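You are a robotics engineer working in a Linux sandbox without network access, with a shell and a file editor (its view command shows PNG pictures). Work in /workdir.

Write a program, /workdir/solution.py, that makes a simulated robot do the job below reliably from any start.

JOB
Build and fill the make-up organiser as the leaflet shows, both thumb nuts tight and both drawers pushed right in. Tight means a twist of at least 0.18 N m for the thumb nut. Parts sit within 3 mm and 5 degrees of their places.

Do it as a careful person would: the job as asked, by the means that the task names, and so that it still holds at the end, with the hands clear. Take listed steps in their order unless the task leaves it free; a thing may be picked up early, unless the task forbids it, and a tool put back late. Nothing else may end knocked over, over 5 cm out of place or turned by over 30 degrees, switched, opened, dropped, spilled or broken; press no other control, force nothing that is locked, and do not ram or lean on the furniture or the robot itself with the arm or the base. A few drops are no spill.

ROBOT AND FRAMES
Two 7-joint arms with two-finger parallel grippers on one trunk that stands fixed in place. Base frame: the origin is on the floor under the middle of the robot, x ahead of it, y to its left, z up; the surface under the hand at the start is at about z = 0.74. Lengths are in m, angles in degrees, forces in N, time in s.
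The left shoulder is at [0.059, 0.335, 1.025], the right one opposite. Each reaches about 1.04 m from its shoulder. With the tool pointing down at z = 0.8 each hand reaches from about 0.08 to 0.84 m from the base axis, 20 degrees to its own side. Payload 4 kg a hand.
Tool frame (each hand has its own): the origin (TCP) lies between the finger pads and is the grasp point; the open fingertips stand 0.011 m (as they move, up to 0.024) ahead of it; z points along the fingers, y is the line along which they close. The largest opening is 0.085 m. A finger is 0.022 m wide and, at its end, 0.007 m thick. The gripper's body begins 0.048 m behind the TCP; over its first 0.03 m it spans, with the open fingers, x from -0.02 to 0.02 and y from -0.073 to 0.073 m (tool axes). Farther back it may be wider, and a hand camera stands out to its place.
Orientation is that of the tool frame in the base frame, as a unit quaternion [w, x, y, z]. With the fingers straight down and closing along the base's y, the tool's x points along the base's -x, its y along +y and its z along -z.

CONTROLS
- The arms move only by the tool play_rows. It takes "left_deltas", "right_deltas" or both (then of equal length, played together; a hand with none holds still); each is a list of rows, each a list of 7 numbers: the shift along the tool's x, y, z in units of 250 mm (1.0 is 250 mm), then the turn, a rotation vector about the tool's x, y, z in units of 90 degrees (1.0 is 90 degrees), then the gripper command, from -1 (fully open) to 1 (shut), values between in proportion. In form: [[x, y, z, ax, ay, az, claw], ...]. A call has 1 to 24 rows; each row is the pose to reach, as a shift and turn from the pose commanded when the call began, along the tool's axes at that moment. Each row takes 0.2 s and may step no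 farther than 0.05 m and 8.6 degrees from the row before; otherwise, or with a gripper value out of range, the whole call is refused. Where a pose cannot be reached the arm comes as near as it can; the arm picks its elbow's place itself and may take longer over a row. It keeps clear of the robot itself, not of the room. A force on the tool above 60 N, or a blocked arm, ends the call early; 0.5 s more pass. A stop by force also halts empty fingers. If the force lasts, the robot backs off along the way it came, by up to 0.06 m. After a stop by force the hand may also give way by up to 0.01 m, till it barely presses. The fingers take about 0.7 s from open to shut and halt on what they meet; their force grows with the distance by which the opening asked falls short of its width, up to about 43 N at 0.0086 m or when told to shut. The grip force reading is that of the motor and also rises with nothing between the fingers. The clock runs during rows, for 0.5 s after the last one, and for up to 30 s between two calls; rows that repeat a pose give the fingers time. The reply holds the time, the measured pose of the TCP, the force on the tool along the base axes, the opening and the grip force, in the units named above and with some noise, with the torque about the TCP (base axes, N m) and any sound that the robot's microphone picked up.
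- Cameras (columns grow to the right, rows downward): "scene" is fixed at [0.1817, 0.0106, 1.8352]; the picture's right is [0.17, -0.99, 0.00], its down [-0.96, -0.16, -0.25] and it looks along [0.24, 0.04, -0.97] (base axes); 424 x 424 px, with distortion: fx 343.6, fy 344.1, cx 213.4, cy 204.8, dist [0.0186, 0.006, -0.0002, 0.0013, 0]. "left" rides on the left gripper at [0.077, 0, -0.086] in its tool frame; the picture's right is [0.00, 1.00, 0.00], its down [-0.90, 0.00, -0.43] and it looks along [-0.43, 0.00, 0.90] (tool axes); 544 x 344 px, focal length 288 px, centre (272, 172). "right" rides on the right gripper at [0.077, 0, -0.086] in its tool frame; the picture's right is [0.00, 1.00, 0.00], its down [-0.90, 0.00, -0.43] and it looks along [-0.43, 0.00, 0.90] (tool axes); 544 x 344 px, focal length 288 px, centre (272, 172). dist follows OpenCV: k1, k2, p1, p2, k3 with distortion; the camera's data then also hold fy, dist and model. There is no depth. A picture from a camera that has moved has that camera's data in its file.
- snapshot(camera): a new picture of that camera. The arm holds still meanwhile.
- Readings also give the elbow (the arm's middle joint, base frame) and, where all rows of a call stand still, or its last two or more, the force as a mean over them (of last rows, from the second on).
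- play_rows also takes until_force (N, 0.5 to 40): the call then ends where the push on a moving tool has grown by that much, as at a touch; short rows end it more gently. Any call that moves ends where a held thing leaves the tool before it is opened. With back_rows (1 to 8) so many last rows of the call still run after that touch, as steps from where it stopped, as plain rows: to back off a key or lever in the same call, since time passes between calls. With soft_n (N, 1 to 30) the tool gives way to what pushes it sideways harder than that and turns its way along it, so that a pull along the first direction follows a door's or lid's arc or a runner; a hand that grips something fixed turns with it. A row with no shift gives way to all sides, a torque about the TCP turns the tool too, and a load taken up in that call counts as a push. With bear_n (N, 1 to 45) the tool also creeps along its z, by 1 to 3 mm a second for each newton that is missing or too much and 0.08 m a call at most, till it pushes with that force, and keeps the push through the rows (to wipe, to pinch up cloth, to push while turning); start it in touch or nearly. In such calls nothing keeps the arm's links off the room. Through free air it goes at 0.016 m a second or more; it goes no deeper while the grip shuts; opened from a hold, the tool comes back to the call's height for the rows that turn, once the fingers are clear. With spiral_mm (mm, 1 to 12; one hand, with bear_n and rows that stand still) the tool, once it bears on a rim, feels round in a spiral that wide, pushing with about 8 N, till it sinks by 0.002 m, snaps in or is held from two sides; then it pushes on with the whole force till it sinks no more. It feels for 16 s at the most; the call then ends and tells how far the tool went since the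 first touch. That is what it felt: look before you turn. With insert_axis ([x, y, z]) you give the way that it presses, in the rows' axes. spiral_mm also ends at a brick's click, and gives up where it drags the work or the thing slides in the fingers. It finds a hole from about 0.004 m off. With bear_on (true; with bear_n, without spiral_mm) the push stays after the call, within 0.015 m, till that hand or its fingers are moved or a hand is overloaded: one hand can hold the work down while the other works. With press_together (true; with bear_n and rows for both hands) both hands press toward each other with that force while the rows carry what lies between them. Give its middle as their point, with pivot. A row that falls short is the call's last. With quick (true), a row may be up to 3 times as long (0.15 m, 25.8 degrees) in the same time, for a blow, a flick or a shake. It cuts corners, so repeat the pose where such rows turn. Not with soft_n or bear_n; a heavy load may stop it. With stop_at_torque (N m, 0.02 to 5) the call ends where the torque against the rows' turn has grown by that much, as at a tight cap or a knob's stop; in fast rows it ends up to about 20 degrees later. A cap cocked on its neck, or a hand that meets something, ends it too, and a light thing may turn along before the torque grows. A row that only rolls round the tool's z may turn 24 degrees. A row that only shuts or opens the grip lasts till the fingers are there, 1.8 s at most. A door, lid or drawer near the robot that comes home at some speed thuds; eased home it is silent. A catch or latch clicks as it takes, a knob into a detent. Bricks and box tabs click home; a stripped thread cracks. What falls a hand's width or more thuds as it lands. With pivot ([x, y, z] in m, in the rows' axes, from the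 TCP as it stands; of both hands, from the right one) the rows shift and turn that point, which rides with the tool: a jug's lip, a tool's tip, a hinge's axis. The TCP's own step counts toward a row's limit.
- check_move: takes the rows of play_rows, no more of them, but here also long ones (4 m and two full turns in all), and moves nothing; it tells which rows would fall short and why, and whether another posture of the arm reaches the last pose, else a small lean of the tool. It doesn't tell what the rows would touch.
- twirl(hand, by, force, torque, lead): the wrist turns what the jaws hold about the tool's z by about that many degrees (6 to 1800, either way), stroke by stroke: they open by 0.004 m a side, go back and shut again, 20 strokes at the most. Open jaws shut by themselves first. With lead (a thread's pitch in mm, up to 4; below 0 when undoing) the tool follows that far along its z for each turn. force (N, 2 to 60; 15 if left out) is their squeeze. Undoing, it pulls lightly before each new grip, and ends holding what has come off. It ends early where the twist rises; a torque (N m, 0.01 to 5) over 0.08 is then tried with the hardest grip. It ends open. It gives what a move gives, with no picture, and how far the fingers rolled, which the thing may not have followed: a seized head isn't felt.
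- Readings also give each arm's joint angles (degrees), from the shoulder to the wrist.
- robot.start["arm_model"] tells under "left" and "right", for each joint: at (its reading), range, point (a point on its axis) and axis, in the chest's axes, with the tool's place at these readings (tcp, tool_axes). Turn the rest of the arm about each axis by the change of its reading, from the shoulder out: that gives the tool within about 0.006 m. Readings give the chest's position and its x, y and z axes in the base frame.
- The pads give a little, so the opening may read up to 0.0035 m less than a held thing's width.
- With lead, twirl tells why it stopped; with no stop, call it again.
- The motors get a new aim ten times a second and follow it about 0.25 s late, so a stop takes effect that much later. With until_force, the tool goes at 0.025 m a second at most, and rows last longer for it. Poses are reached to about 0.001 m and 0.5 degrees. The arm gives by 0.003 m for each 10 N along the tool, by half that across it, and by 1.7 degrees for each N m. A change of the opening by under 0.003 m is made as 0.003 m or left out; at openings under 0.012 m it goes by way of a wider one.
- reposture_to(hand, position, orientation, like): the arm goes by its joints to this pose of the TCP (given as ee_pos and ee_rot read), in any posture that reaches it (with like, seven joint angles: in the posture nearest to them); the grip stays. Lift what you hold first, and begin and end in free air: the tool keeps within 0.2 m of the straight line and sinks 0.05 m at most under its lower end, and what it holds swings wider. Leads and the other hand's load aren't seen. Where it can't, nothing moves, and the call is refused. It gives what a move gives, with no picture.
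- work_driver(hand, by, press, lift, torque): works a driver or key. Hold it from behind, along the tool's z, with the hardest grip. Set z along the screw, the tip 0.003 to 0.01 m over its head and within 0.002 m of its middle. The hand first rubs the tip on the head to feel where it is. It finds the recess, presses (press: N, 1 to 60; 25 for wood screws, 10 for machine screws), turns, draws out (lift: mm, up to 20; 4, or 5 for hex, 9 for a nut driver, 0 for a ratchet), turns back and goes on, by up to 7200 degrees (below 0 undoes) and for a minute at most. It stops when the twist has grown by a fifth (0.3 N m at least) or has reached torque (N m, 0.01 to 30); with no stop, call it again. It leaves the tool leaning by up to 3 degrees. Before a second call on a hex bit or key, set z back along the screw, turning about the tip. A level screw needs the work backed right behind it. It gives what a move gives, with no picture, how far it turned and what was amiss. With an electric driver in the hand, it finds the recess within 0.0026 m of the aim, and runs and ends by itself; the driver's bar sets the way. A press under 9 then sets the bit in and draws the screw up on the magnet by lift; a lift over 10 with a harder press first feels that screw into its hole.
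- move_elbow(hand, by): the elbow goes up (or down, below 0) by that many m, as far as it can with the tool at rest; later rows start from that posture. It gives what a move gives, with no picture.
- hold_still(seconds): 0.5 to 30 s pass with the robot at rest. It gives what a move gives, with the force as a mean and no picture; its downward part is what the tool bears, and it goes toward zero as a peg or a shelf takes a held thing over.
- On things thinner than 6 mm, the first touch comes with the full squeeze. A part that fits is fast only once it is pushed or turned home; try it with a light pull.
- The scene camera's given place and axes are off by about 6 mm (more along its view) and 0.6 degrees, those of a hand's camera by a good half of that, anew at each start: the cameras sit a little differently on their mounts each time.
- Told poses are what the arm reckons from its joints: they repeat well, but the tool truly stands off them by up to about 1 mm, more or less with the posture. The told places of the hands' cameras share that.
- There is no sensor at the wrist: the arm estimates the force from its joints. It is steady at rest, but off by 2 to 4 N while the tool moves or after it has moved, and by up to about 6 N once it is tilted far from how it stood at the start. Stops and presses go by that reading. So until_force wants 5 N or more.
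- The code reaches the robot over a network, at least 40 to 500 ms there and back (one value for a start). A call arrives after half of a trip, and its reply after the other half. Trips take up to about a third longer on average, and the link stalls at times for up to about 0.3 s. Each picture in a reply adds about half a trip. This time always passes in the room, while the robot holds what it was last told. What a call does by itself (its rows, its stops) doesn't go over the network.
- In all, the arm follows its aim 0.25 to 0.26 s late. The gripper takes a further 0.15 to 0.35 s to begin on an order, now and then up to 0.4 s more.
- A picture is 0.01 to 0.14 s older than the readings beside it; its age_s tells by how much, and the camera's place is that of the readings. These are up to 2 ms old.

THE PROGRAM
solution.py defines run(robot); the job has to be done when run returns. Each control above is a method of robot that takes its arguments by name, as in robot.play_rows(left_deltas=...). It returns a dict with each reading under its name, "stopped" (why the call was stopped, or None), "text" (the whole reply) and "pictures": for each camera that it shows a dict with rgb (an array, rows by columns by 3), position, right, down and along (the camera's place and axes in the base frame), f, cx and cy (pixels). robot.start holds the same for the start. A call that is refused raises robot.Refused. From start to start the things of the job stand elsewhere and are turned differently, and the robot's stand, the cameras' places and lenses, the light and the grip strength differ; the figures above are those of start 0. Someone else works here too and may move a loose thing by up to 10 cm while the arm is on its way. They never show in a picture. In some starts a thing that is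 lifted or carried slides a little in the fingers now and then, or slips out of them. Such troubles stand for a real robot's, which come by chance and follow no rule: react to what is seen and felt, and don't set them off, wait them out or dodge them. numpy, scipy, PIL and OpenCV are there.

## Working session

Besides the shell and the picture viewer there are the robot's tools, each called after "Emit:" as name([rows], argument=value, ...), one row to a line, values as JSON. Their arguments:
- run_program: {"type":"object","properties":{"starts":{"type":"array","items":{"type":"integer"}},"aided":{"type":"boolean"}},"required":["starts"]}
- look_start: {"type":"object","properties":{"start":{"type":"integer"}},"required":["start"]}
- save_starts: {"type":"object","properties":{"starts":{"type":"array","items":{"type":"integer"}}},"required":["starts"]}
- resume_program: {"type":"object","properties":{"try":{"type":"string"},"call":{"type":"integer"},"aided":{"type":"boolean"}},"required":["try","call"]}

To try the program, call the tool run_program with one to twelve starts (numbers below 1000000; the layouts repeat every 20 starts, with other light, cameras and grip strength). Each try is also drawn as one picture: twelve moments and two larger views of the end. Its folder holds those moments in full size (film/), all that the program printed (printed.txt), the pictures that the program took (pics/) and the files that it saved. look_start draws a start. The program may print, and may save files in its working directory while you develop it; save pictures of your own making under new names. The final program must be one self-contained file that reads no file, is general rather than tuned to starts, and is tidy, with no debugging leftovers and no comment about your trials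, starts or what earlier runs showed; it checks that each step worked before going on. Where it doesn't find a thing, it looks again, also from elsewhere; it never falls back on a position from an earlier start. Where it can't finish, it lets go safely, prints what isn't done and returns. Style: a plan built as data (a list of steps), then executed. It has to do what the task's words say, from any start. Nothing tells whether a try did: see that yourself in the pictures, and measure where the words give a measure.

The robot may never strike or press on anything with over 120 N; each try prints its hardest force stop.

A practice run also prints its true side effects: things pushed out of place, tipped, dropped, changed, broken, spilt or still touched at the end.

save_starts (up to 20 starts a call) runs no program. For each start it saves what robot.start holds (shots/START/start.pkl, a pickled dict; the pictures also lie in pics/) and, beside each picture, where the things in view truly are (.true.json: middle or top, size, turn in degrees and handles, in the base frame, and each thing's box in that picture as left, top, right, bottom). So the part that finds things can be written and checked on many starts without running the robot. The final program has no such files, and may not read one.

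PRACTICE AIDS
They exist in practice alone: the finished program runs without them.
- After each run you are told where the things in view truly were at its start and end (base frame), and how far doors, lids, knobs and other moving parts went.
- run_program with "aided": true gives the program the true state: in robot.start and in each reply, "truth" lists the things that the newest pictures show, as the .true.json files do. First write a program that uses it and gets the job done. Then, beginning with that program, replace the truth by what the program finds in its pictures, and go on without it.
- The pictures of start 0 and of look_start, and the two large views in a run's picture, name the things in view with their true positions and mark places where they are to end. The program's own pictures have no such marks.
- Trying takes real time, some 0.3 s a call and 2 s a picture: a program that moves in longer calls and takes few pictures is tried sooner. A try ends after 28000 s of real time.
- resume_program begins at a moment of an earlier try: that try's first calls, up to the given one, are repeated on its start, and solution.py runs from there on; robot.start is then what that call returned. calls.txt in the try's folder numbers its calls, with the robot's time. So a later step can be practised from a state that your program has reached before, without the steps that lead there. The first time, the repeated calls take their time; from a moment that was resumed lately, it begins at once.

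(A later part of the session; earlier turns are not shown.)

```bash
cd /workdir && cat src/c_shapes.py src/d_fit.py
```

```text
# ---------------------------------------------------------------- the parts (sizes in mm)

class Shape:
    """A part as boxes that it fills, and as points on the edges that show in pictures."""

    def __init__(self, boxes, lines=(), rings=(), rods=()):
        self.boxes = np.array(boxes, float).reshape(-1, 3, 2) * MM
        self.low, self.high = self.boxes[:, :, 0].min(0), self.boxes[:, :, 1].max(0)
        self.rods = list(rods)
        self.lines = list(lines)
        points, tangents, groups = [np.zeros((0, 3))], [np.zeros((0, 3))], [np.zeros(0, int)]
        for start, end in self.lines:
            start, end = np.array(start, float), np.array(end, float)
            length = np.linalg.norm(end - start)
            count = int(np.clip(length / 2, 2, 12 + length / 8))
            along = np.linspace(1.4, length - 1.4, count) / length
            points.append(start + along[:, None] * (end - start))
            tangents.append(np.tile((end - start) / length, (count, 1)))
            groups.append(np.full(count, len(groups)))
        for centre, axis, radius in rings:
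            first, second = np.eye(3)[(axis + 1) % 3], np.eye(3)[(axis + 2) % 3]
            count = 4 * int(np.clip(radius, 3, 20))
            angle = (np.arange(count)[:, None] + 0.5) * 2 * np.pi / count
            points.append(centre + radius * (np.cos(angle) * first + np.sin(angle) * second))
            tangents.append(np.cos(angle) * second - np.sin(angle) * first)
            groups.append(100 + 8 * len(groups) + np.arange(count) * 4 // count)
        self.points = np.vstack(points) * MM
        self.tangents = np.vstack(tangents)
        self.groups = np.concatenate(groups)

    def edges(self, eye):
        """Edge points, their directions and the edge that each is on, with the rods' outlines from `eye`."""
        points, tangents, groups = [self.points], [self.tangents], [self.groups]
        for index, (start, end, radius) in enumerate(self.rods):
            start, end = np.array(start) * MM, np.array(end) * MM
            axis = unit(end - start)
            toward = (eye - start) - (eye - start) @ axis * axis
            lean = radius * MM / max(np.linalg.norm(toward), 1e-6)
            if lean > 0.4:
                continue
            spine = start + np.linspace(0.12, 0.88, 8)[:, None] * (end - start)
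            for side in (-1, 1):
                out = lean * unit(toward) + side * np.sqrt(1 - lean ** 2) * np.cross(axis, unit(toward))
                points.append(spine + radius * MM * out)
                tangents.append(np.tile(axis, (8, 1)))
                groups.append(np.full(8, 2000 + 4 * index + side))
        return np.vstack(points), np.vstack(tangents), np.concatenate(groups)

    def surface(self, pitch=0.006):
        """Points all over the part's boxes."""
        clouds = []
        for box in self.boxes:
            axes = [np.linspace(low, high, max(2, int(np.ceil((high - low) / pitch)) + 1)) for low, high in box]
            cloud = np.stack(np.meshgrid(*axes), -1).reshape(-1, 3)
            clouds.append(cloud[((cloud == box[:, 0]) | (cloud == box[:, 1])).any(1)])
        return np.vstack(clouds)


def span(middle, width):
    return middle - width / 2, middle + width / 2


def loop(corners):
    return list(zip(corners, corners[1:] + corners[:1]))


def level_loop(x, y, width, depth, z, inset=0.0):
    """The four sides of a level rectangle, less `inset` at each rounded corner."""
    (x0, x1), (y0, y1) = span(x, width), span(y, depth)
    return ([((x0 + inset, side, z), (x1 - inset, side, z)) for side in (y0, y1)]
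            + [((side, y0 + inset, z), (side, y1 - inset, z)) for side in (x0, x1)])


def sheet(outline, axis, thickness):
    """The edges of a sheet that stands across `axis`, cut to an outline of (along, z) corners."""
    def place(corner, across):
        return (across, *corner) if axis == 0 else (corner[0], across, corner[1])
    faces = [[place(corner, side * thickness / 2) for corner in outline] for side in (-1, 1)]
    return loop(faces[0]) + loop(faces[1]) + list(zip(*faces))


def round_boxes(centre, axis, radius, extent):
    """Three boxes that fill most of a cylinder."""
    boxes = []
    for angle in np.radians((20, 45, 70)):
        box = [extent] * 3
        box[(axis + 1) % 3] = span(centre[(axis + 1) % 3], 2 * radius * np.cos(angle))
        box[(axis + 2) % 3] = span(centre[(axis + 2) % 3], 2 * radius * np.sin(angle))
        boxes.append(box)
    return boxes


SHEET = 5.0
WALL_X = (-129.0, -43.0, 43.0, 129.0)
TAB_Y = (-36.0, 29.0)
TAB_DEPTH = 7.0
DECK_Y = -32.0
DECK_Z = 40.0
DIVIDER_Y, MIRROR_Y = 7.0, 51.0
WALL_TOP = 75.0
STUD_X, STUD_TOP = 152.0, 61.0
WELL_X = (-27.0, 0.0, 27.0)
BASE_TOP = 12.0
SLOT = (5.8, 20.8)
WELL = 19.6
DRAWER = (79.0, 59.0, 38.0)
KNOB_Z, KNOB_LENGTH = 19.0, 14.0
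CUP = (78.0, 36.0, 98.0)
LIPSTICK = (18.0, 18.0, 82.0)
NUT_RADIUS, NUT_HEIGHT = 12.7, 13.0


def base_shape():
    lines = level_loop(0, 0, 340, 140, 0)
    for x in WALL_X:
        for y in TAB_Y:
            lines += level_loop(x, y, *SLOT, 0)
    for x in WELL_X:
        lines += level_loop(x, DECK_Y, WELL, WELL, 0)
    boxes, rods = [[(-170, 170), (-70, 70), (-8, 0)]], []
    for x in (-STUD_X, STUD_X):
        boxes += round_boxes((x, DECK_Y, 0), 2, 8, (0, DECK_Z)) + [[span(x, 4), span(DECK_Y, 4), (DECK_Z, STUD_TOP)]]
        rods += [((x, DECK_Y, 4), (x, DECK_Y, DECK_Z), 8.0), ((x, DECK_Y, 46), (x, DECK_Y, STUD_TOP - 1), 3.0)]
    return Shape(boxes, lines, rods=rods)


def wall_shape():
    low, top, notch = DECK_Z, WALL_TOP, WALL_TOP / 2
    outline = [(-61, 0)]
    for y in TAB_Y:
        outline += [(y - 10, 0), (y - 10, -TAB_DEPTH), (y + 10, -TAB_DEPTH), (y + 10, 0)]
    outline += [(61, 0), (61, top)]
    for y in (MIRROR_Y, DIVIDER_Y):
        outline += [(y + 3, top), (y + 3, notch), (y - 3, notch), (y - 3, top)]
    outline += [(-3, top), (-3, low), (DECK_Y + 10, low), (DECK_Y + 10, low + 4.6),
                (DECK_Y - 10, low + 4.6), (DECK_Y - 10, low), (-61, low)]
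    pieces = [((-61, 61), (0, notch)), ((-61, -3), (notch, low)), (span(DECK_Y, 20), (low, low + 4.6)),
              ((-3, DIVIDER_Y - 3), (notch, top)), ((DIVIDER_Y + 3, MIRROR_Y - 3), (notch, top)),
              ((MIRROR_Y + 3, 61), (notch, top))] + [(span(y, 20), (-TAB_DEPTH, 0)) for y in TAB_Y]
    return Shape([[span(0, SHEET), y, z] for y, z in pieces], sheet(outline, 0, SHEET))


def panel_shape(disc):
    top, notch = WALL_TOP, WALL_TOP / 2
    outline, cuts = [(-142, top), (-142, 0)], [-142]
    for x in WALL_X:
        outline += [(x - 3, 0), (x - 3, notch), (x + 3, notch), (x + 3, 0)]
        cuts += [x - 3, x + 3]
    outline += [(142, 0), (142, top)]
    cuts += [142]
    across = span(0, SHEET)
    boxes = [[(-142, 142), across, (notch, top)]] + [[x, across, (0, notch)] for x in zip(cuts[::2], cuts[1::2])]
    rings = []
    if disc:
        boxes += round_boxes((0, 0, 123), 1, 55, across)
        rings = [((0, y, 123), 1, 55.0) for y in across]
    return Shape(boxes, sheet(outline, 1, SHEET), rings)


def deck_shape():
    lines = level_loop(0, 0, 336, 57, SHEET)
    for x in WALL_X:
        lines += level_loop(x, 0, *SLOT, SHEET)
    for x in WELL_X:
        lines += level_loop(x, 0, WELL, WELL, SHEET)
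    for x in (-STUD_X, STUD_X):
        lines += level_loop(x, 0, 7, 7, SHEET)
    return Shape([[(-168, 168), (-28.5, 28.5), (0, SHEET)]], lines)


def tub_shape(size, side, knob):
    width, depth, height = size
    lines = level_loop(0, 0, width, depth, height, 4) + level_loop(0, 0, width - 2 * side, depth - 2 * side, height, 3)
    lines += level_loop(0, 0, width, depth, 0, 4)
    boxes = [[span(0, width), span(0, depth), (0, side)]]
    for sign in (-1, 1):
        boxes += [[span(sign * (width - side) / 2, side), span(0, depth), (0, height)],
                  [span(0, width), span(sign * (depth - side) / 2, side), (0, height)]]
    rods = []
    if knob:
        ends = (-depth / 2 - KNOB_LENGTH, -depth / 2)
        boxes += round_boxes((0, 0, KNOB_Z), 1, 7, ends)
        rods = [((0, ends[0], KNOB_Z), (0, ends[1], KNOB_Z), 7.0)]
    return Shape(boxes, lines, rods=rods)


def lipstick_shape():
    width, _, height = LIPSTICK
    half = width / 2
    lines = level_loop(0, 0, width, width, height, 1) + level_loop(0, 0, width, width, 0, 1)
    lines += [((x, y, 0), (x, y, height)) for x in (0.3 - half, half - 0.3) for y in (0.3 - half, half - 0.3)]
    return Shape([[span(0, width - 0.6), span(0, width - 0.6), (0, height)]], lines)


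def nut_shape():
    rings = [((0, 0, NUT_HEIGHT), 2, NUT_RADIUS), ((0, 0, NUT_HEIGHT), 2, 3.0)]
    return Shape(round_boxes((0, 0, 0), 2, NUT_RADIUS, (0, NUT_HEIGHT)), rings=rings)


def fingertip(gap):
    """How far (m) the fingertips stand ahead of the TCP at this opening."""
    return 0.0243 - 0.05715 + np.sqrt(0.05715 ** 2 - (gap / 2 - 0.0057) ** 2)


def gripper_shape(gap):
    half, tip = gap / MM / 2, fingertip(gap) / MM
    boxes = [[(-20, 20), (-40, 40), (-80, -48)], [(-40, 40), (-45, 45), (-220, -78)],
             [(40, 92), (-48, 48), (-125, -92)]]
    for side in (-1, 1):
        for x, y, z in (((-11, 11), (half, half + 7.5), (tip - 38, tip)),
                        ((-8, 8), (half + 7, half + 14), (tip - 38, tip - 7)),
                        ((-14, 14), (half + 1, half + 25), (tip - 60, tip - 37)),
                        ((-20, 20), (max(half - 16, 3), half + 16), (-75, tip - 40)),
                        ((-14, 14), (half + 20, half / 2 + 53), (-80, tip - 47))):
            boxes.append([x, sorted((side * y[0], side * y[1])), z])
    return Shape(boxes)


SHAPES = {"base": base_shape(), "wall": wall_shape(), "mirror": panel_shape(True), "divider": panel_shape(False),
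          "deck": deck_shape(), "nut": nut_shape(), "drawer": tub_shape(DRAWER, 2.5, True),
          "cup": tub_shape(CUP, 2.5, False), "lipstick": lipstick_shape()}


class Thing:
    """A part and its pose: in the base frame, or in the tool's frame while a hand holds it."""

    def __init__(self, kind, pose, colour=None, shape=None):
        self.kind, self.pose, self.colour = kind, pose, colour
        self.shape = shape or SHAPES[kind]
        self.holder = None

    def placed(self, tools):
        return tools[self.holder] @ self.pose if self.holder else self.pose


# ---------------------------------------------------------------- fitting parts to pictures

class View:
    """A hand camera's picture, with the poses and openings of both hands when it was taken."""

    def __init__(self, picture, hand, tools, gaps, mounts):
        self.hand, self.tools, self.gaps, self.mounts = hand, tools, gaps, mounts
        self.rgb = np.asarray(picture["rgb"], np.float32)
        self.smooth = cv2.GaussianBlur(self.rgb, (0, 0), 0.7)
        self.focal = picture["f"]
        self.centre = np.array([picture["cx"], picture["cy"]]) - 0.5
        self.size = np.array(self.rgb.shape[1::-1])
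        self.error = np.eye(4)
        self.grippers = {name: gripper_shape(gaps[name]) for name in HANDS}

    def camera(self, thing=None):
        """The camera's pose; the arm's own error doesn't count for what this hand holds."""
        riding = thing is not None and thing.holder == self.hand
        return self.tools[self.hand] @ (np.eye(4) if riding else self.error) @ self.mounts[self.hand]

    def pixels(self, local):
        return self.focal * local[..., :2] / np.maximum(local[..., 2:], 1e-4) + self.centre

    def project(self, points):
        return self.pixels(apply(inv(self.camera()), points))

    def inside(self, pixels, margin=3):
        return ((pixels >= margin) & (pixels < self.size - 1 - margin)).all(-1)

    def hidden(self, points, eye, things, thing=None):
        """Which of the points lie behind a gripper or one of the things."""
        hidden = np.zeros(len(points), bool)
        blockers = [(other.placed(self.tools), other.shape, -0.0002 if other is thing else 0.0004) for other in things]
        blockers += [(self.tools[name], self.grippers[name], 0.0008 if name == self.hand else 0.01) for name in HANDS]
        for pose, shape, grow in blockers:
            back = inv(pose)
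            start = apply(back, points)
            ray = apply(back, eye) - start
            ray[np.abs(ray) < 1e-9] = 1e-9
            near = ~hidden & crosses(start, ray, np.stack([shape.low, shape.high], 1)[None], grow)
            hidden[near] = crosses(start[near], ray[near], shape.boxes, grow)
        return hidden


def crosses(start, ray, boxes, grow):
    """Whether each ray meets any of the boxes between its start and nine tenths of its length."""
    first = (boxes[None, :, :, 0] - grow - start[:, None]) / ray[:, None]
    second = (boxes[None, :, :, 1] + grow - start[:, None]) / ray[:, None]
    enter, leave = np.minimum(first, second).max(2), np.maximum(first, second).min(2)
    return ((leave > np.maximum(enter, 0.008)) & (enter < 0.9)).any(1)


def sample(image, pixels):
    shape = pixels.shape[:-1]
    flatted = pixels.reshape(-1, 2).astype(np.float32)
    padded = np.vstack([flatted, np.zeros((-len(flatted) % 256 + 256, 2), np.float32)]).reshape(-1, 256, 2)
    values = cv2.remap(image, padded, None, cv2.INTER_LINEAR, borderMode=cv2.BORDER_REPLICATE)
    return values.reshape(-1, *image.shape[2:])[:len(flatted)].reshape(*shape, *image.shape[2:])


class Sighting:
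    """The edge points of one thing that one view should show, and where the picture has them."""

    def __init__(self, thing, view, scene):
        self.thing, self.view = thing, view
        pose, camera = thing.placed(view.tools), view.camera(thing)
        self.points, self.tangents, self.groups = thing.shape.edges(apply(inv(pose), camera[:3, 3]))
        self.project()
        self.keep(view.inside(self.pixels, 4) & (self.local[:, 2] > 0.03) & (self.stretch > 0.25))
        scene = [thing] + [other for other in scene if other is not thing]
        self.keep(~view.hidden(apply(pose, self.points), camera[:3, 3], scene, thing))
        self.keep(~self.crowded())

    def keep(self, mask):
        self.points, self.tangents, self.groups = self.points[mask], self.tangents[mask], self.groups[mask]
        self.project()

    def project(self):
        view = self.view
        self.relative = inv(view.camera(self.thing)) @ self.thing.placed(view.tools)
        self.local = apply(self.relative, self.points)
        self.pixels = view.pixels(self.local)
        along = view.pixels(self.local + 1e-4 * self.tangents @ self.relative[:3, :3].T) - self.pixels
        self.stretch = np.linalg.norm(along, axis=1) * self.local[:, 2] / view.focal / 1e-4
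        self.along = unit(along)
        self.normals = self.along[:, ::-1] * (1, -1)

    def crowded(self):
        """Points with another edge so close beside them that the two blur into one."""
        step = self.pixels[None] - self.pixels[:, None]
        across = np.abs(np.einsum("ijk,ik->ij", step, self.normals))
        beside = np.abs(np.einsum("ijk,ik->ij", step, self.along)) < 7
        parallel = np.abs(self.along @ self.along.T) > 0.95
        return ((across > 0.35) & (across < 2.6) & beside & parallel & (self.groups[:, None] != self.groups)).any(1)

    def search(self, radius):
        """Look along each point's normal for the likeliest edge within `radius` pixels."""
        offsets = np.arange(-radius - 1, radius + 1.01, 0.5)
        grid = (self.pixels[:, None, None] + offsets[None, :, None, None] * self.normals[:, None, None]
                + np.array([-1.0, 0, 1.0])[None, None, :, None] * self.along[:, None, None])
        profile = sample(self.view.smooth, grid).mean(2)
        contrast = (np.linalg.norm(profile[:, 2:] - profile[:, :-2], axis=2)
                    / np.sqrt(np.linalg.norm(profile[:, 1:-1], axis=2) + 40))
        middle, before, after = contrast[:, 1:-1], contrast[:, :-2], contrast[:, 2:]
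        peaks = (middle >= before) & (middle > after) & (middle > 0.3)
        merit = peaks * np.sqrt(middle) * np.exp(-0.5 * (offsets[2:-2] / (0.7 * radius)) ** 2)
        best = (np.arange(len(merit)), merit.argmax(1))
        bend = np.minimum(before[best] + after[best] - 2 * middle[best], -1e-6)
        found = offsets[2:-2][best[1]] + 0.25 * (before[best] - after[best]) / bend
        self.strength = np.where(peaks[best], np.minimum(middle[best] / 1.2, 1.0), 0.0)
        self.found = self.pixels + np.where(peaks[best], found, 0)[:, None] * self.normals

    def misses(self):
        self.project()
        return ((self.found - self.pixels) * self.normals).sum(1)

    def slopes(self, origin):
        """How each point's picture moves along its normal with a twist in the frame `origin` (camera axes)."""
        depth = self.local[:, 2]
        gradient = self.view.focal / depth[:, None] * np.c_[self.normals, -(self.normals * self.local[:, :2]).sum(1) / depth]
        gradient, points = gradient @ origin[:3, :3], apply(inv(origin), self.local)
        return np.hstack([gradient, np.cross(points, gradient)])


def spread(x, y, z, about_x, about_y, about_z):
    """Standard deviations of a pose, given in mm and degrees."""
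    return np.r_[np.array([x, y, z]) * MM, np.radians([about_x, about_y, about_z])]


STANDING = spread(20, 20, 1.0, 0.15, 0.15, 20)
ARM_ERROR = spread(0.3, 0.3, 0.3, 0.04, 0.04, 0.04)
MOUNT_ERROR = spread(3, 3, 3, 0.4, 0.4, 0.4)
FIXED = spread(0.001, 0.001, 0.001, 0.0001, 0.0001, 0.0001)


def fit(freedom, views, scene, radii=(5, 3, 2, 1.5), calibrate=False, priors=None):
    """Move things (thing: standard deviations) till their edges lie on those in the views.

    The last view is taken as true, the others may be off by the arm's error. With `calibrate`
    the cameras' mounts move too. Gives for each thing the share of its edge points that were found.
    """
    things = list(freedom)
    hands = sorted({view.hand for view in views}) if calibrate else []
    mounts = views[0].mounts
    for view in views:
        view.error = np.eye(4)
    loose = views if calibrate else views[:-1]
    blocks = things + loose + hands
    origins = [(priors or {}).get(thing, thing.pose) for thing in things] + [np.eye(4)] * len(loose) + [CAMERA_MOUNT] * len(hands)
    stiffness = np.concatenate([freedom[thing] for thing in things] + [ARM_ERROR] * len(loose) + [MOUNT_ERROR] * len(hands)) ** -2.0
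    for radius in radii:
        sightings = [Sighting(thing, view, scene) for thing in things for view in views]
        sightings = [sighting for sighting in sightings if len(sighting.points)]
        for sighting in sightings:
            sighting.search(radius)
        for scale in radius * np.array([1.0, 0.6, 0.4, 0.3]):
            poses = [thing.pose for thing in things] + [view.error for view in loose] + [mounts[hand] for hand in hands]
            normal = np.diag(stiffness)
            pull = -stiffness * np.concatenate([to_vector(inv(origin) @ pose) for origin, pose in zip(origins, poses)])
            for sighting in sightings:
                thing, view, misses = sighting.thing, sighting.view, sighting.misses()
                columns = {blocks.index(thing): sighting.slopes(sighting.relative)}
                if view in loose and thing.holder != view.hand:
                    columns[blocks.index(view)] = -sighting.slopes(inv(mounts[view.hand]))
                if calibrate:
                    columns[blocks.index(view.hand)] = -sighting.slopes(np.eye(4))
                weights = sighting.strength / (1 + (misses / scale) ** 2) ** 2
                weights /= 0.3 ** 2 + 0.12 ** 2 * np.bincount(sighting.groups, weights)[sighting.groups]
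                slopes = np.hstack(list(columns.values()))
                index = np.concatenate([np.arange(6 * block, 6 * block + 6) for block in columns])
                normal[np.ix_(index, index)] += slopes.T @ (slopes * weights[:, None])
                pull[index] += slopes.T @ (weights * misses)
            steps = [from_vector(step) for step in np.linalg.solve(normal, pull).reshape(-1, 6)]
            for block, step in zip(blocks, steps):
                if isinstance(block, Thing):
                    block.pose = block.pose @ step
                elif isinstance(block, View):
                    block.error = block.error @ step
                else:
                    mounts[block] = mounts[block] @ step
    shares = {}
    for thing in things:
        hits = [(np.abs(s.misses()) < 1.0) & (s.strength > 0) for s in sightings if s.thing is thing]
        hits = np.concatenate(hits + [np.zeros(0)])
        shares[thing] = hits.sum() / max(len(hits), 15)
    return shares
```

```bash
cd /workdir && cat src/e_rig.py exp_lib.py devlib.py t3.py
```

```text
# ---------------------------------------------------------------- moving the robot

class Trouble(Exception):
    """A step didn't go as it should."""


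class Rig:
    """The robot's newest readings, its arms and the calibration of the hand cameras."""

    def __init__(self, robot):
        self.robot = robot
        self.readings = robot.start
        self.mounts = {hand: CAMERA_MOUNT.copy() for hand in HANDS}
        self.arms = {hand: Arm(self, hand) for hand in HANDS}

    def call(self, control, **arguments):
        try:
            self.readings = getattr(self.robot, control)(**arguments)
        except self.robot.Refused as refusal:
            raise Trouble(f"{control} was refused: {refusal}")
        return self.readings

    def tools(self):
        return {hand: arm.pose() for hand, arm in self.arms.items()}

    def look(self, hand):
        """A picture of that hand's camera, once the arm is at rest."""
        self.call("hold_still", seconds=0.5)
        picture = self.robot.snapshot(camera=hand)["pictures"][hand]
        axes = Rotation.from_matrix(np.array([picture["right"], picture["down"], picture["along"]]).T)
        tool = frame(picture["position"], axes.as_matrix()) @ inv(CAMERA_MOUNT)
        self.arms[hand].note_pictured(tool)
        gaps = {name: arm.gap() for name, arm in self.arms.items()}
        return View(picture, hand, {**self.tools(), hand: tool}, gaps, self.mounts)


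class Arm:
    """One arm. Poses are those of the TCP, in the frame in which its camera's places are told."""

    def __init__(self, rig, hand):
        self.rig, self.hand = rig, hand
        self.kinematics = Kinematics(rig.robot.start, hand)
        self.offset = np.zeros(3)
        self.aim = self.told()
        self.claw = -1.0
        self.load = None

    def reading(self, name):
        return self.rig.readings[f"{self.hand}_{name}"]

    def told(self):
        w, x, y, z = self.reading("ee_rot")
        return frame(self.reading("ee_pos"), Rotation.from_quat([x, y, z, w]).as_matrix())

    def pose(self):
        return shift(*self.offset) @ self.told()

    def aimed(self):
        return shift(*self.offset) @ self.aim

    def gap(self):
        return self.reading("finger_gap")

    def force(self):
        return np.array(self.reading("ft_force"))

    def note_pictured(self, tool):
        self.offset = tool[:3, 3] - self.told()[:3, 3]

    def play(self, poses, free=True, **options):
        """Play poses as rows. Gives why the call was stopped, if it was."""
        poses = [shift(*-self.offset) @ pose for pose in poses]
        while poses:
            count = min(len(poses), 20)
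            steps = [to_vector(inv(self.aim) @ pose) for pose in poses[:count]]
            rows = [[float(value) for value in (*step[:3] / 0.25, *step[3:] / (np.pi / 2), self.claw)] for step in steps]
            stopped = self.rig.call("play_rows", **{self.hand + "_deltas": rows}, **options)["stopped"]
            self.aim, poses = poses[count - 1], poses[count:]
            distance, angle = apart(self.aim, self.told())
            short = free and (distance > 0.004 or angle > 2)
            if stopped or short:
                self.aim = self.told()
                return stopped or "it fell short"
        return None

    def line(self, target, pace=0.04, **options):
        """Go straight to a pose, by at most `pace` m a row."""
        start = self.aimed()
        step = to_vector(inv(start) @ target)
        count = max(1, int(np.ceil(max(np.linalg.norm(step[:3]) / pace, np.degrees(np.linalg.norm(step[3:])) / 7.5))))
        return self.play([start @ from_vector(step * row / count) for row in range(1, count + 1)], **options)

    def go(self, target, pace=0.04):
        """Go straight to a pose through free air."""
        stopped = self.line(target, pace)
        if stopped:
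            raise Trouble(f"the {self.hand} arm didn't get where it should: {stopped}")

    def swing(self, target):
        """Go to a pose by the joints, ending with the elbow up."""
        joints, _ = self.kinematics.solve(target)
        joints[6] = np.clip(joints[6], -170, 170)
        told = shift(*-self.offset) @ target
        x, y, z, w = Rotation.from_matrix(told[:3, :3]).as_quat()
        stopped = self.rig.call("reposture_to", hand=self.hand, position=told[:3, 3].tolist(),
                                orientation=[float(w), float(x), float(y), float(z)], like=joints.tolist())["stopped"]
        self.aim = told if apart(told, self.told())[0] < 0.003 else self.told()
        if stopped:
            raise Trouble(f"the {self.hand} arm didn't get where it should: {stopped}")

    def jaws(self, gap):
        self.claw = float(np.clip(1 - 2 * gap / OPENING, -1, 1))
        return self.play([self.aimed()], free=False)

import pickle, time
def tool(p,yaw=0,pitch=0,roll=0): return frame(p,rot('z',yaw)@rot('y',-pitch)@rot('x',roll))@DOWN
def eye(target,dist,yaw,pitch,roll=0):
    T=tool((0,0,0),yaw,pitch,roll); C=T@CAMERA_MOUNT
    T[:3,3]=np.array(target)-C[:3,2]*dist-C[:3,3]
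    return T
SHOTS=[]
def snap(rig,h,tag=''):
    v=rig.look(h)
    SHOTS.append(dict(rgb=v.rgb.astype(np.uint8),f=v.focal,cx=v.centre[0]+.5,cy=v.centre[1]+.5,hand=h,tools=v.tools,gaps=v.gaps,tag=tag,offset=rig.arms[h].offset.copy(),joints=rig.arms[h].reading('joint angles')))
    return v
def show(a,tag=''):
    print(tag,a.rig.readings['clock'],'p',np.round(a.pose()[:3,3]*1000,1),'aim-p',np.round((a.aimed()[:3,3]-a.pose()[:3,3])*1000,1),'F',a.reading('ft_force'),'M',a.reading('wrist_torque'),'gap',a.gap(),a.reading('finger_force'),notes(a.rig))
def notes(rig): return [l for l in rig.readings['text'].split('\n') if not l.startswith(('left_','right_','chest','clock','left joints','right joints'))]
def save(): pickle.dump(SHOTS,open('shots.pkl','wb'))
import glob,pickle,sys,time
from PIL import Image
for f in sorted(glob.glob('/workdir/src/[a-y]_*.py')): exec(compile(open(f).read(),f,'exec'),globals())
np.set_printoptions(precision=3,suppress=True,linewidth=180)
def quat_R(q): return Rotation.from_quat([q[1],q[2],q[3],q[0]]).as_matrix()
def load(run): return pickle.load(open(glob.glob(f'/workdir/runs/{run}*')[0]+'/shots.pkl','rb'))
def camT(p):
    return frame(p['position'],Rotation.from_matrix(np.array([p['right'],p['down'],p['along']]).T).as_matrix())
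def toolT(r,h): return frame(r[h+'_ee_pos'],quat_R(r[h+'_ee_rot']))
def told_mounts(S):
    M={}
    for h in HANDS:
        v=[to_vector(inv(CAMERA_MOUNT)@inv(toolT(s['read'],h))@camT(s)) for s in S if s['hand']==h]
        if v: M[h]=CAMERA_MOUNT@from_vector(np.mean(v,0))
    return M
def mkviews(S,M,mounts):
    V=[]
    for s in S:
        h=s['hand']
        if h+'_ee_pos' in s['read']:
            tools={k:toolT(s['read'],k) for k in HANDS}; gaps={k:s['read'][k+'_finger_gap'] for k in HANDS}
        else:
            tools={k:shift(0,0,3) for k in HANDS}; gaps={k:0.085 for k in HANDS}
        tools[h]=camT(s)@inv(M[h]); V.append(View(s,h,tools,gaps,mounts))
    return V
def mmdeg(T): v=to_vector(T); return np.r_[v[:3]*1000,np.degrees(v[3:])]
def draw(view,things,scene=(),z=3,crop=True,found=True):
    im=cv2.resize(view.rgb.astype(np.uint8),None,fx=z,fy=z,interpolation=cv2.INTER_CUBIC); allp=[]
    for t in things:
        s=Sighting(t,view,list(scene)+[o for o in things if o not in scene])
        if not len(s.points): continue
        s.search(2); m=s.misses(); allp.append(s.pixels)
        for p,a,e,st in zip(s.pixels,s.along,m,s.strength):
            c=(0,255,0) if st>0 and abs(e)<0.5 else (255,255,0) if st>0 and abs(e)<1 else (255,0,0)
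            p0=((p-a*0.7+.5)*z-.5)*16;p1=((p+a*0.7+.5)*z-.5)*16
            cv2.line(im,tuple(int(x) for x in p0),tuple(int(x) for x in p1),c,1,cv2.LINE_AA,4)
    if crop and allp:
        P=np.vstack(allp); lo=np.maximum(P.min(0)-15,0).astype(int)*z; hi=(P.max(0)+15).astype(int)*z
        im=im[lo[1]:hi[1],lo[0]:hi[0]]
    return im[::-1,::-1]
def sheet_out(ims,out='/workdir/tmp/m.png',W=1700):
    x=y=0;rh=0;pos=[]
    for i in ims:
        if x+i.shape[1]>W and x>0: x=0;y+=rh+4;rh=0
        pos.append((x,y));x+=i.shape[1]+4;rh=max(rh,i.shape[0])
    C=Image.new('RGB',(W,y+rh))
    for i,p in zip(ims,pos): C.paste(Image.fromarray(np.ascontiguousarray(i)),p)
    C.save(out)
def views2(S,mounts): return [View(s,s['hand'],s['tools'],s['gaps'],mounts) for s in S]
def per_line(thing,views,scene=(),radius=2,only=None,minn=8):
    acc={}
    for v in views:
        s=Sighting(thing,v,list(scene))
        if not len(s.points): continue
        s.search(radius); m=s.misses(); J=s.slopes(s.relative)[:,:3]
        for g,j,e,st in zip(s.groups,J,m,s.strength):
            if st>0.5: acc.setdefault(g,[]).append(np.r_[j*MM,e])
    out={}
    for g in sorted(acc):
        a=np.array(acc[g])
        if len(a)<minn: continue
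        w=np.ones(len(a))
        for k in range(8):
            x=np.linalg.solve((a[:,:3]*w[:,None]).T@a[:,:3]+np.eye(3)*0.02*len(a),(a[:,:3]*w[:,None]).T@a[:,3]); r=a[:,3]-a[:,:3]@x; w=1/(1+(r/0.5)**2)
        ln=thing.shape.lines[g-1] if g-1<len(thing.shape.lines) else g
        out[g]=(ln,x,len(a),np.median(np.abs(r)))
    return out
def report(out):
    for g,(ln,x,n,r) in out.items():
        print(g,(str(np.round(ln[0],1))+str(np.round(ln[1],1))).replace(' ',',').replace(',,',',').replace(',,',',') if not np.isscalar(ln) else '',np.round(x,2),n,'%.2f'%r)
from devlib import *
S=load('006')
mounts={h:CAMERA_MOUNT.copy() for h in HANDS}
V=views2(S,mounts)
tag=lambda *t:[v for v,s in zip(V,S) if s['tag'] in t]
base=Thing('base',flat(.516,.152,.751,-72.4))
for name,vs in (('spinL',tag('spinL')),('spinR',tag('spinR')),('all',tag('spinL','base','spinR'))):
    print(name,fit({base:spread(20,20,5,.15,.15,20)},vs,[],radii=(10,8,5,3,2,1.5,1.5),calibrate=True).values())
    print('base',mmdeg(base.pose))
    for h in HANDS: print(h,mmdeg(mounts[h]@inv(CAMERA_MOUNT))[3:], (mounts[h][:3,3]-CAMERA_MOUNT[:3,3])*1000)
for v in vs:
    s=S[V.index(v)]; print(s['tag'],v.tools[v.hand][:3,:3]@mmdeg(v.error)[:3],mmdeg(v.error)[3:],'off',s['offset']*1000,np.round(s['joints']))
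report(per_line(base,vs))
pickle.dump(mounts,open('tmp/mounts0.pkl','wb'))
```

```bash
cd /workdir && cat dump.py mont.py summ.py; ls runs runs/006*; python summ.py | head -80
```

```text
import sys,pickle,glob
from PIL import Image
from mont import mont
d=glob.glob(f'runs/{sys.argv[1]}*')[0]
S=pickle.load(open(d+'/shots.pkl','rb'))
idx=[int(a) for a in sys.argv[2].split(',')] if sys.argv[2][0].isdigit() else [i for i,s in enumerate(S) if s['tag'] in sys.argv[2].split(',')]
print([(i,S[i]['tag']) for i in idx])
for i in idx: Image.fromarray(S[i]['rgb']).save(f'tmp/e{i:02d}.png')
mont([f'tmp/e{i:02d}.png' for i in idx],'tmp/m.png',int(sys.argv[3]) if len(sys.argv)>3 else 3,float(sys.argv[4]) if len(sys.argv)>4 else 1,True)
import sys
from PIL import Image
def mont(files,out,cols=3,scale=1,rot=False):
    ims=[Image.open(f).convert('RGB') for f in files]
    if rot: ims=[i.rotate(180) for i in ims]
    w=max(i.size[0] for i in ims);h=max(i.size[1] for i in ims)
    w=int(w*scale);h=int(h*scale)
    W=Image.new('RGB',(w*cols,h*((len(ims)+cols-1)//cols)))
    for k,i in enumerate(ims): W.paste(i.resize((int(i.size[0]*scale),int(i.size[1]*scale)),Image.LANCZOS),(w*(k%cols),h*(k//cols)))
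    W.save(out)
if __name__=='__main__':
    mont(sys.argv[5:],sys.argv[1],int(sys.argv[2]),float(sys.argv[3]),sys.argv[4]=='1')
import json,glob,pickle
for s in range(20):
    T={}
    for c in ['scene','left','right']:
        for t in json.load(open(f'shots/{s}/pics/000_{c}.true.json'))['things']:
            T[(t['name'],tuple(t['centre']))]=t
    st=pickle.load(open(f'shots/{s}/start.pkl','rb'))
    out={}
    for k in sorted(T):
        t=T[k]
        out.setdefault(t['name'].split()[-1],[]).append('%d,%d/%d'%(t['centre'][0]*1000,t['centre'][1]*1000,t['yaw']))
    out['panel']=[out['panel'][0],out['panel'][1]]
    print(s,' '.join(k+':'+' '.join(v) for k,v in out.items() if k not in('divider',)), 'z0',t['foot_top_z'][0])
    print('    L',st['left_ee_pos'],st['left_ee_rot'],'R',st['right_ee_pos'],st['right_ee_rot'],'ch',st['chest position'],st['chest axes'][0], 'f',st['pictures']['left']['f'],st['pictures']['left']['rgb'].shape, list(st['pictures']['left'].keys())[7:])
runs:
002_start0
003_start0
004_start0
005_start0
006_start0

runs/006_start0:
calls.txt
film
film.png
pics
printed.txt
shots.pkl
solution.py
0 cup:581,-343/154 682,-169/88 board:322,130/-89 lipstick:415,-219/-77 442,-344/-57 485,-287/-112 panel:397,-127/174 525,393/-92 base:516,152/-72 drawer:305,366/-179 341,492/-13 nut:292,-223/-7 z0 0.74
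    L [0.5015, 0.2087, 1.0177] [0.0, -0.001, 1.0, 0.0] R [0.5311, -0.3336, 0.9989] [0.001, 0.0, 1.0, 0.0] ch [0.0, -0.0001, 1.0249] [1.0, 0.0004, 0.0] f 288.3 (344, 544, 3) ['age_s', 'rgb']
1 cup:437,-275/-94 639,-262/-158 board:395,110/-85 lipstick:448,-342/-86 549,-286/-87 582,-354/-108 panel:513,-188/176 588,328/-118 base:599,84/105 drawer:412,506/-35 453,369/-154 nut:378,-237/46 z0 0.74
    L [0.4405, 0.1298, 1.0475] [0.0, 0.0, 1.0, 0.0] R [0.4592, -0.2916, 1.069] [0.001, 0.0, 1.0, 0.0] ch [0.0002, -0.0001, 1.0249] [1.0, 0.0004, 0.0] f 288.3 (344, 544, 3) ['age_s', 'rgb']
2 cup:514,-288/-27 702,-270/-32 board:335,126/-89 lipstick:367,-343/-64 410,-241/-86 489,-359/-86 panel:500,-197/-180 631,476/-81 base:532,52/-90 drawer:357,433/150 496,343/-49 nut:343,-238/-25 z0 0.74
    L [0.4418, 0.1281, 1.0474] [0.0, 0.0, 1.0, 0.0] R [0.5344, -0.3289, 0.9895] [0.0, -0.001, 1.0, 0.0] ch [-0.0, -0.0002, 1.0247] [1.0, 0.0004, 0.0] f 288.3 (344, 544, 3) ['age_s', 'rgb']
3 cup:402,-458/-68 616,-385/-137 board:381,-64/-92 lipstick:422,-362/-58 489,-362/-96 538,-394/-70 panel:570,-299/-180 591,342/-72 base:594,-19/-104 drawer:462,319/-110 574,494/-147 nut:367,-324/-106 z0 0.74
    L [0.5434, -0.008, 1.0896] [0.0, -0.001, 1.0, 0.0] R [0.5448, -0.4048, 1.0053] [0.001, -0.001, 1.0, -0.002] ch [0.0, 0.0, 1.0249] [1.0, 0.0004, 0.0] f 288.3 (344, 544, 3) ['age_s', 'rgb']
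4 cup:454,-241/-32 576,-219/-165 board:298,187/-88 lipstick:231,-169/-114 329,-233/-52 376,-182/-93 panel:439,-90/-175 562,555/-77 base:469,204/-83 drawer:319,444/-85 337,660/44 nut:429,-149/4 z0 0.74
    L [0.5011, 0.2879, 1.0669] [-0.001, -0.001, 1.0, -0.001] R [0.4213, -0.1836, 1.0843] [0.0, 0.0, 1.0, 0.0] ch [-0.0, -0.0002, 1.0249] [1.0, 0.0, 0.0] f 288.3 (344, 544, 3) ['age_s', 'rgb']
5 cup:721,-321/37 817,-223/118 board:450,185/-95 lipstick:428,-182/-90 521,-201/-64 669,-187/-104 panel:656,-103/176 622,585/-87 base:649,168/-68 drawer:473,571/-92 504,459/-87 nut:587,-193/49 z0 0.74
    L [0.5099, 0.1889, 1.0223] [0.001, 0.0, 1.0, 0.0] R [0.4846, -0.2463, 1.0511] [0.0, 0.0, 1.0, 0.0] ch [0.0002, -0.0, 1.0248] [1.0, 0.0004, 0.0] f 288.3 (344, 544, 3) ['age_s', 'rgb']
6 cup:505,-419/-24 771,-318/-121 board:516,115/-97 lipstick:513,-288/-70 591,-213/-104 613,-296/-68 panel:639,-148/173 633,364/-99 base:686,127/-82 drawer:510,447/-15 590,605/-150 nut:661,-231/114 z0 0.74
    L [0.4488, 0.1006, 1.0332] [0.0, 0.0, 1.0, 0.0] R [0.4181, -0.1918, 1.0782] [0.001, 0.0, 1.0, 0.001] ch [-0.0, -0.0, 1.0247] [1.0, 0.0, 0.0] f 288.3 (344, 544, 3) ['age_s', 'rgb']
7 cup:382,-548/81 495,-506/29 board:320,-20/-78 lipstick:271,-409/-52 404,-399/-99 477,-411/-108 panel:413,-293/177 483,274/-110 base:488,0/93 drawer:321,382/147 343,228/85 nut:616,-334/163 z0 0.74
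    L [0.3743, 0.0401, 1.0264] [0.001, 0.0, 1.0, 0.0] R [0.4812, -0.4226, 1.0055] [0.001, -0.001, 1.0, 0.0] ch [-0.0001, -0.0001, 1.0249] [1.0, 0.0004, 0.0] f 288.3 (344, 544, 3) ['age_s', 'rgb']
8 cup:416,-341/177 575,-341/-66 board:432,19/-91 lipstick:453,-414/-87 496,-328/-101 514,-286/-100 panel:557,-233/179 587,317/-102 base:597,68/-103 drawer:422,268/-125 452,448/-159 nut:435,-288/8 z0 0.74
    L [0.5383, 0.0735, 1.0726] [0.001, -0.002, 1.0, -0.001] R [0.4688, -0.2746, 1.082] [0.0, 0.0, 1.0, 0.0] ch [0.0001, -0.0, 1.0249] [1.0, 0.0004, 0.0] f 288.3 (344, 544, 3) ['age_s', 'rgb']
9 cup:456,-468/26 687,-276/-29 board:349,90/-87 lipstick:446,-254/-100 482,-310/-85 536,-373/-95 panel:525,-196/-179 556,425/-83 base:514,72/-99 drawer:428,401/113 535,518/78 nut:313,-180/58 z0 0.74
    L [0.5387, 0.0724, 1.0533] [0.0, -0.002, 1.0, -0.001] R [0.4605, -0.2888, 1.0411] [0.0, 0.0, 1.0, 0.0] ch [0.0, -0.0001, 1.0248] [1.0, 0.0004, 0.0] f 288.3 (344, 544, 3) ['age_s', 'rgb']
10 cup:423,-332/178 566,-238/51 board:397,192/-91 lipstick:369,-154/-56 509,-338/-111 572,-307/-94 panel:545,-159/-180 621,382/-90 base:574,106/-93 drawer:496,389/-109 610,616/-54 nut:419,-229/-75 z0 0.74
    L [0.4451, 0.1156, 1.0516] [0.0, 0.0, 1.0, -0.001] R [0.5141, -0.3594, 1.0111] [0.001, -0.001, 1.0, 0.0] ch [-0.0, -0.0, 1.0249] [1.0, 0.0, 0.0] f 288.3 (344, 544, 3) ['age_s', 'rgb']
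11 cup:637,-299/127 730,-173/164 board:297,176/-89 lipstick:349,-268/-72 377,-183/-85 423,-305/-77 panel:476,-118/-177 492,398/-92 base:474,161/-95 drawer:336,439/179 515,650/158 nut:275,-45/130 z0 0.74
    L [0.4342, 0.151, 1.0868] [0.0, 0.0, 1.0, 0.0] R [0.5007, -0.2118, 0.9988] [0.001, 0.0, 1.0, 0.001] ch [0.0001, -0.0001, 1.0248] [1.0, 0.0004, 0.0] f 288.3 (344, 544, 3) ['age_s', 'rgb']
12 cup:457,75/-45 552,-228/-130 board:339,132/-95 lipstick:403,-175/-71 437,-237/-87 449,-168/-88 panel:574,-115/175 633,535/-84 base:596,194/-89 drawer:413,376/123 600,634/-176 nut:350,-172/-14 z0 0.74
    L [0.4544, 0.2983, 1.0463] [0.001, -0.001, 1.0, -0.001] R [0.5147, -0.1741, 1.0089] [0.0, 0.0, 1.0, 0.0] ch [-0.0001, 0.0001, 1.0249] [1.0, 0.0004, 0.0] f 288.3 (344, 544, 3) ['age_s', 'rgb']
13 cup:540,-394/-93 544,-263/126 board:345,131/-93 lipstick:408,-338/-73 439,-212/-101 442,-297/-62 panel:500,-147/-180 570,494/-58 base:517,116/-83 drawer:350,422/-9 433,615/-120 nut:321,-155/128 z0 0.74
    L [0.4228, 0.1809, 1.0874] [0.0, -0.001, 1.0, 0.0] R [0.4759, -0.2626, 1.0149] [0.0, 0.0, 1.0, -0.001] ch [-0.0, -0.0, 1.0247] [1.0, 0.0004, 0.0] f 288.3 (344, 544, 3) ['age_s', 'rgb']
14 cup:544,-349/72 827,-123/19 board:413,83/-87 lipstick:452,-261/-113 577,-254/-118 621,-354/-83 panel:554,-184/176 607,368/-106 base:582,89/-89 drawer:417,523/46 464,391/22 nut:623,-257/125 z0 0.74
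    L [0.4267, 0.1716, 1.0944] [0.0, -0.001, 1.0, 0.0] R [0.4631, -0.2845, 1.0325] [0.0, 0.0, 1.0, 0.0] ch [-0.0002, -0.0003, 1.0248] [1.0, 0.0004, 0.0] f 288.3 (344, 544, 3) ['age_s', 'rgb']
15 cup:561,-514/20 837,-502/110 board:451,-35/-83 lipstick:433,-390/-53 465,-337/-66 503,-369/-83 panel:602,-302/-180 700,335/-65 base:668,-37/85 drawer:474,433/-76 531,284/-103 nut:591,-386/-24 z0 0.74
    L [0.3764, 0.0092, 1.0232] [0.001, 0.0, 1.0, 0.0] R [0.436, -0.3251, 1.057] [0.001, 0.0, 1.0, 0.0] ch [-0.0001, -0.0, 1.0247] [1.0, 0.0004, 0.0] f 288.3 (344, 544, 3) ['age_s', 'rgb']
16 cup:391,-476/94 710,-303/99 board:413,67/-92 lipstick:510,-283/-67 542,-384/-82 559,-318/-73 panel:504,-212/-180 652,300/-93 base:559,81/-95 drawer:391,362/161 457,477/-56 nut:327,-215/175 z0 0.74
    L [0.5131, 0.1787, 1.0017] [0.0, -0.001, 1.0, 0.0] R [0.4845, -0.2462, 1.0537] [0.001, 0.0, 1.0, 0.0] ch [0.0001, 0.0003, 1.0247] [1.0, 0.0004, 0.0] f 288.3 (344, 544, 3) ['age_s', 'rgb']
17 cup:389,-549/-3 556,-438/-73 board:250,36/-92 lipstick:267,-304/-58 400,-325/-74 465,-427/-122 panel:343,-238/173 487,439/-73 base:461,42/-93 drawer:284,300/101 332,429/-102 nut:271,-379/180 z0 0.74
    L [0.3762, -0.0157, 0.9948] [0.0, -0.001, 1.0, 0.0] R [0.425, -0.4769, 1.0872] [0.0, 0.001, 1.0, 0.0] ch [-0.0, 0.0001, 1.0249] [1.0, 0.0, 0.0] f 288.3 (344, 544, 3) ['age_s', 'rgb']
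18 cup:601,-327/-78 691,51/81 board:442,38/-90 lipstick:381,-304/-76 545,-362/-120 555,-403/-75 panel:508,-240/173 666,434/-89 base:568,33/-93 drawer:432,462/18 504,314/-85 nut:441,-317/70 z0 0.74
    L [0.4501, 0.096, 1.0563] [0.001, -0.002, 1.0, -0.001] R [0.4487, -0.3066, 1.0372] [0.001, 0.0, 1.0, 0.0] ch [0.0, -0.0, 1.0248] [1.0, 0.0004, 0.0] f 288.3 (344, 544, 3) ['age_s', 'rgb']
19 cup:654,-361/-139 688,-263/-118 board:417,101/-94 lipstick:385,-215/-104 435,-218/-61 560,-274/-66 panel:537,-153/177 616,503/-69 base:614,147/-102 drawer:415,358/-9 504,503/-88 nut:362,-157/110 z0 0.74
    L [0.5054, 0.1992, 1.0255] [0.001, -0.001, 1.0, 0.0] R [0.5037, -0.2048, 1.0001] [0.001, 0.0, 1.0, 0.001] ch [-0.0001, -0.0001, 1.0248] [1.0, 0.0004, 0.0] f 288.3 (344, 544, 3) ['age_s', 'rgb']
```

View /workdir/start0/pics/000_scene.png

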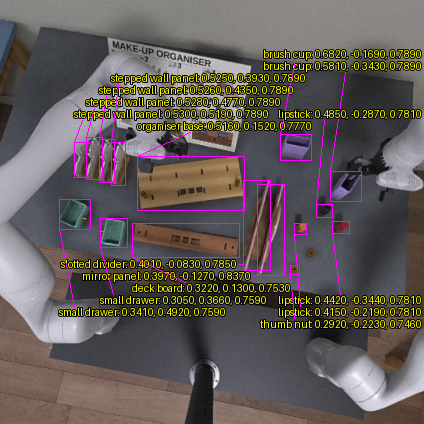

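```bash
cd /workdir && python dump.py 006 deck,drawer,walls 3; cp tmp/m.png tmp/m1.png; python dump.py 006 panels,nut,lipstick,cup 3; cp tmp/m.png tmp/m2.png; cat shots/0/pics/000_scene.true.json | head -c 2500
```

```text
[(19, 'deck'), (20, 'deck'), (21, 'deck'), (22, 'deck'), (23, 'deck'), (24, 'deck'), (25, 'deck'), (26, 'drawer'), (27, 'drawer'), (28, 'drawer'), (29, 'drawer'), (30, 'drawer'), (31, 'drawer'), (32, 'drawer'), (33, 'drawer'), (34, 'walls'), (35, 'walls'), (36, 'walls'), (37, 'walls'), (38, 'walls'), (39, 'walls'), (40, 'walls')]
[(47, 'panels'), (48, 'panels'), (49, 'panels'), (50, 'panels'), (51, 'panels'), (52, 'panels'), (53, 'nut'), (54, 'nut'), (55, 'nut'), (56, 'lipstick'), (57, 'lipstick'), (58, 'lipstick'), (59, 'lipstick'), (60, 'cup'), (61, 'cup'), (62, 'cup'), (63, 'cup'), (64, 'cup'), (65, 'cup'), (66, 'cup')]
{"time_s": 0.0, "things": [{"name": "organiser base", "centre": [0.516, 0.152, 0.777], "size": [0.34, 0.14, 0.073], "yaw": -72.0, "tilt": 0, "foot_top_z": [0.74, 0.813], "box": [137, 156, 244, 210]}, {"name": "stepped wall panel", "centre": [0.53, 0.519, 0.789], "size": [0.005, 0.122, 0.082], "yaw": -92.0, "tilt": 0, "foot_top_z": [0.748, 0.83], "box": [74, 142, 91, 177]}, {"name": "stepped wall panel", "centre": [0.528, 0.477, 0.789], "size": [0.005, 0.122, 0.082], "yaw": -92.0, "tilt": 0, "foot_top_z": [0.748, 0.83], "box": [86, 137, 102, 179]}, {"name": "stepped wall panel", "centre": [0.526, 0.435, 0.789], "size": [0.005, 0.122, 0.082], "yaw": -92.0, "tilt": 0, "foot_top_z": [0.748, 0.83], "box": [99, 139, 114, 182]}, {"name": "stepped wall panel", "centre": [0.525, 0.393, 0.789], "size": [0.005, 0.122, 0.082], "yaw": -92.0, "tilt": 0, "foot_top_z": [0.748, 0.83], "box": [111, 142, 125, 185]}, {"name": "slotted divider", "centre":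 [0.401, -0.083, 0.785], "size": [0.284, 0.005, 0.075], "yaw": 174.0, "tilt": 0, "foot_top_z": [0.748, 0.823], "box": [243, 180, 270, 270]}, {"name": "mirror panel", "centre": [0.397, -0.127, 0.837], "size": [0.284, 0.005, 0.178], "yaw": 174.0, "tilt": 0, "foot_top_z": [0.748, 0.926], "box": [257, 184, 284, 275]}, {"name": "deck board", "centre": [0.322, 0.13, 0.753], "size": [0.336, 0.057, 0.005], "yaw": -89.0, "tilt": 0, "foot_top_z": [0.751, 0.756], "box": [132, 223, 239, 257]}, {"name": "small drawer", "centre": [0.305, 0.366, 0.759], "size": [0.079, 0.073, 0.038], "yaw": -179.0, "tilt": 0, "foot_top_z": [0.74, 0.778], "box": [100, 218, 127, 247]}, {"name": "brush cup", "centre": [0.581, -0.343, 0.789], "size": [0.078, 0.036, 0.098], "yaw": 154.0, "tilt": 0, "foot_top_z": [0.74, 0.838], "box": [330, 171, 361, 201]}, {"name": "small drawer", "centre": [0.341, 0.492, 0.759], "size": [0.079, 0.073, 0.038], "yaw": -13.0, "tilt": 0, "foot_top_z": [0.74, 0.778], "box": [59, 199, 90, 229]}, {"name": "brush cup", "centre": [0.682, -0.169, 0.789], "size": [0.078, 0.036, 0.098], "yaw": 88.0, "tilt": 0, "foot_top_z": [0.74, 0.838], "box": [280, 134, 311, 160]}, {"name": "lipstick", "centre": [0.442, -0.344, 0.781], "size": [0.018, 0.018, 0.082], "yaw": -57.0, "tilt": 0, "foot_top_z": [0.74, 0.822], "box": [332, 221, 349, 233]}, {"name": "lipstick", "centre": [0.415, -0.219, 0.781], "size": [0.018, 0.018, 0.082], "yaw": -77.0, "tilt": 0, "foot_top_z": [0.74, 0.822], "box": [294, 223, 306, 234]}, {"name": "lipstick", "centre": [0.485, 
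```

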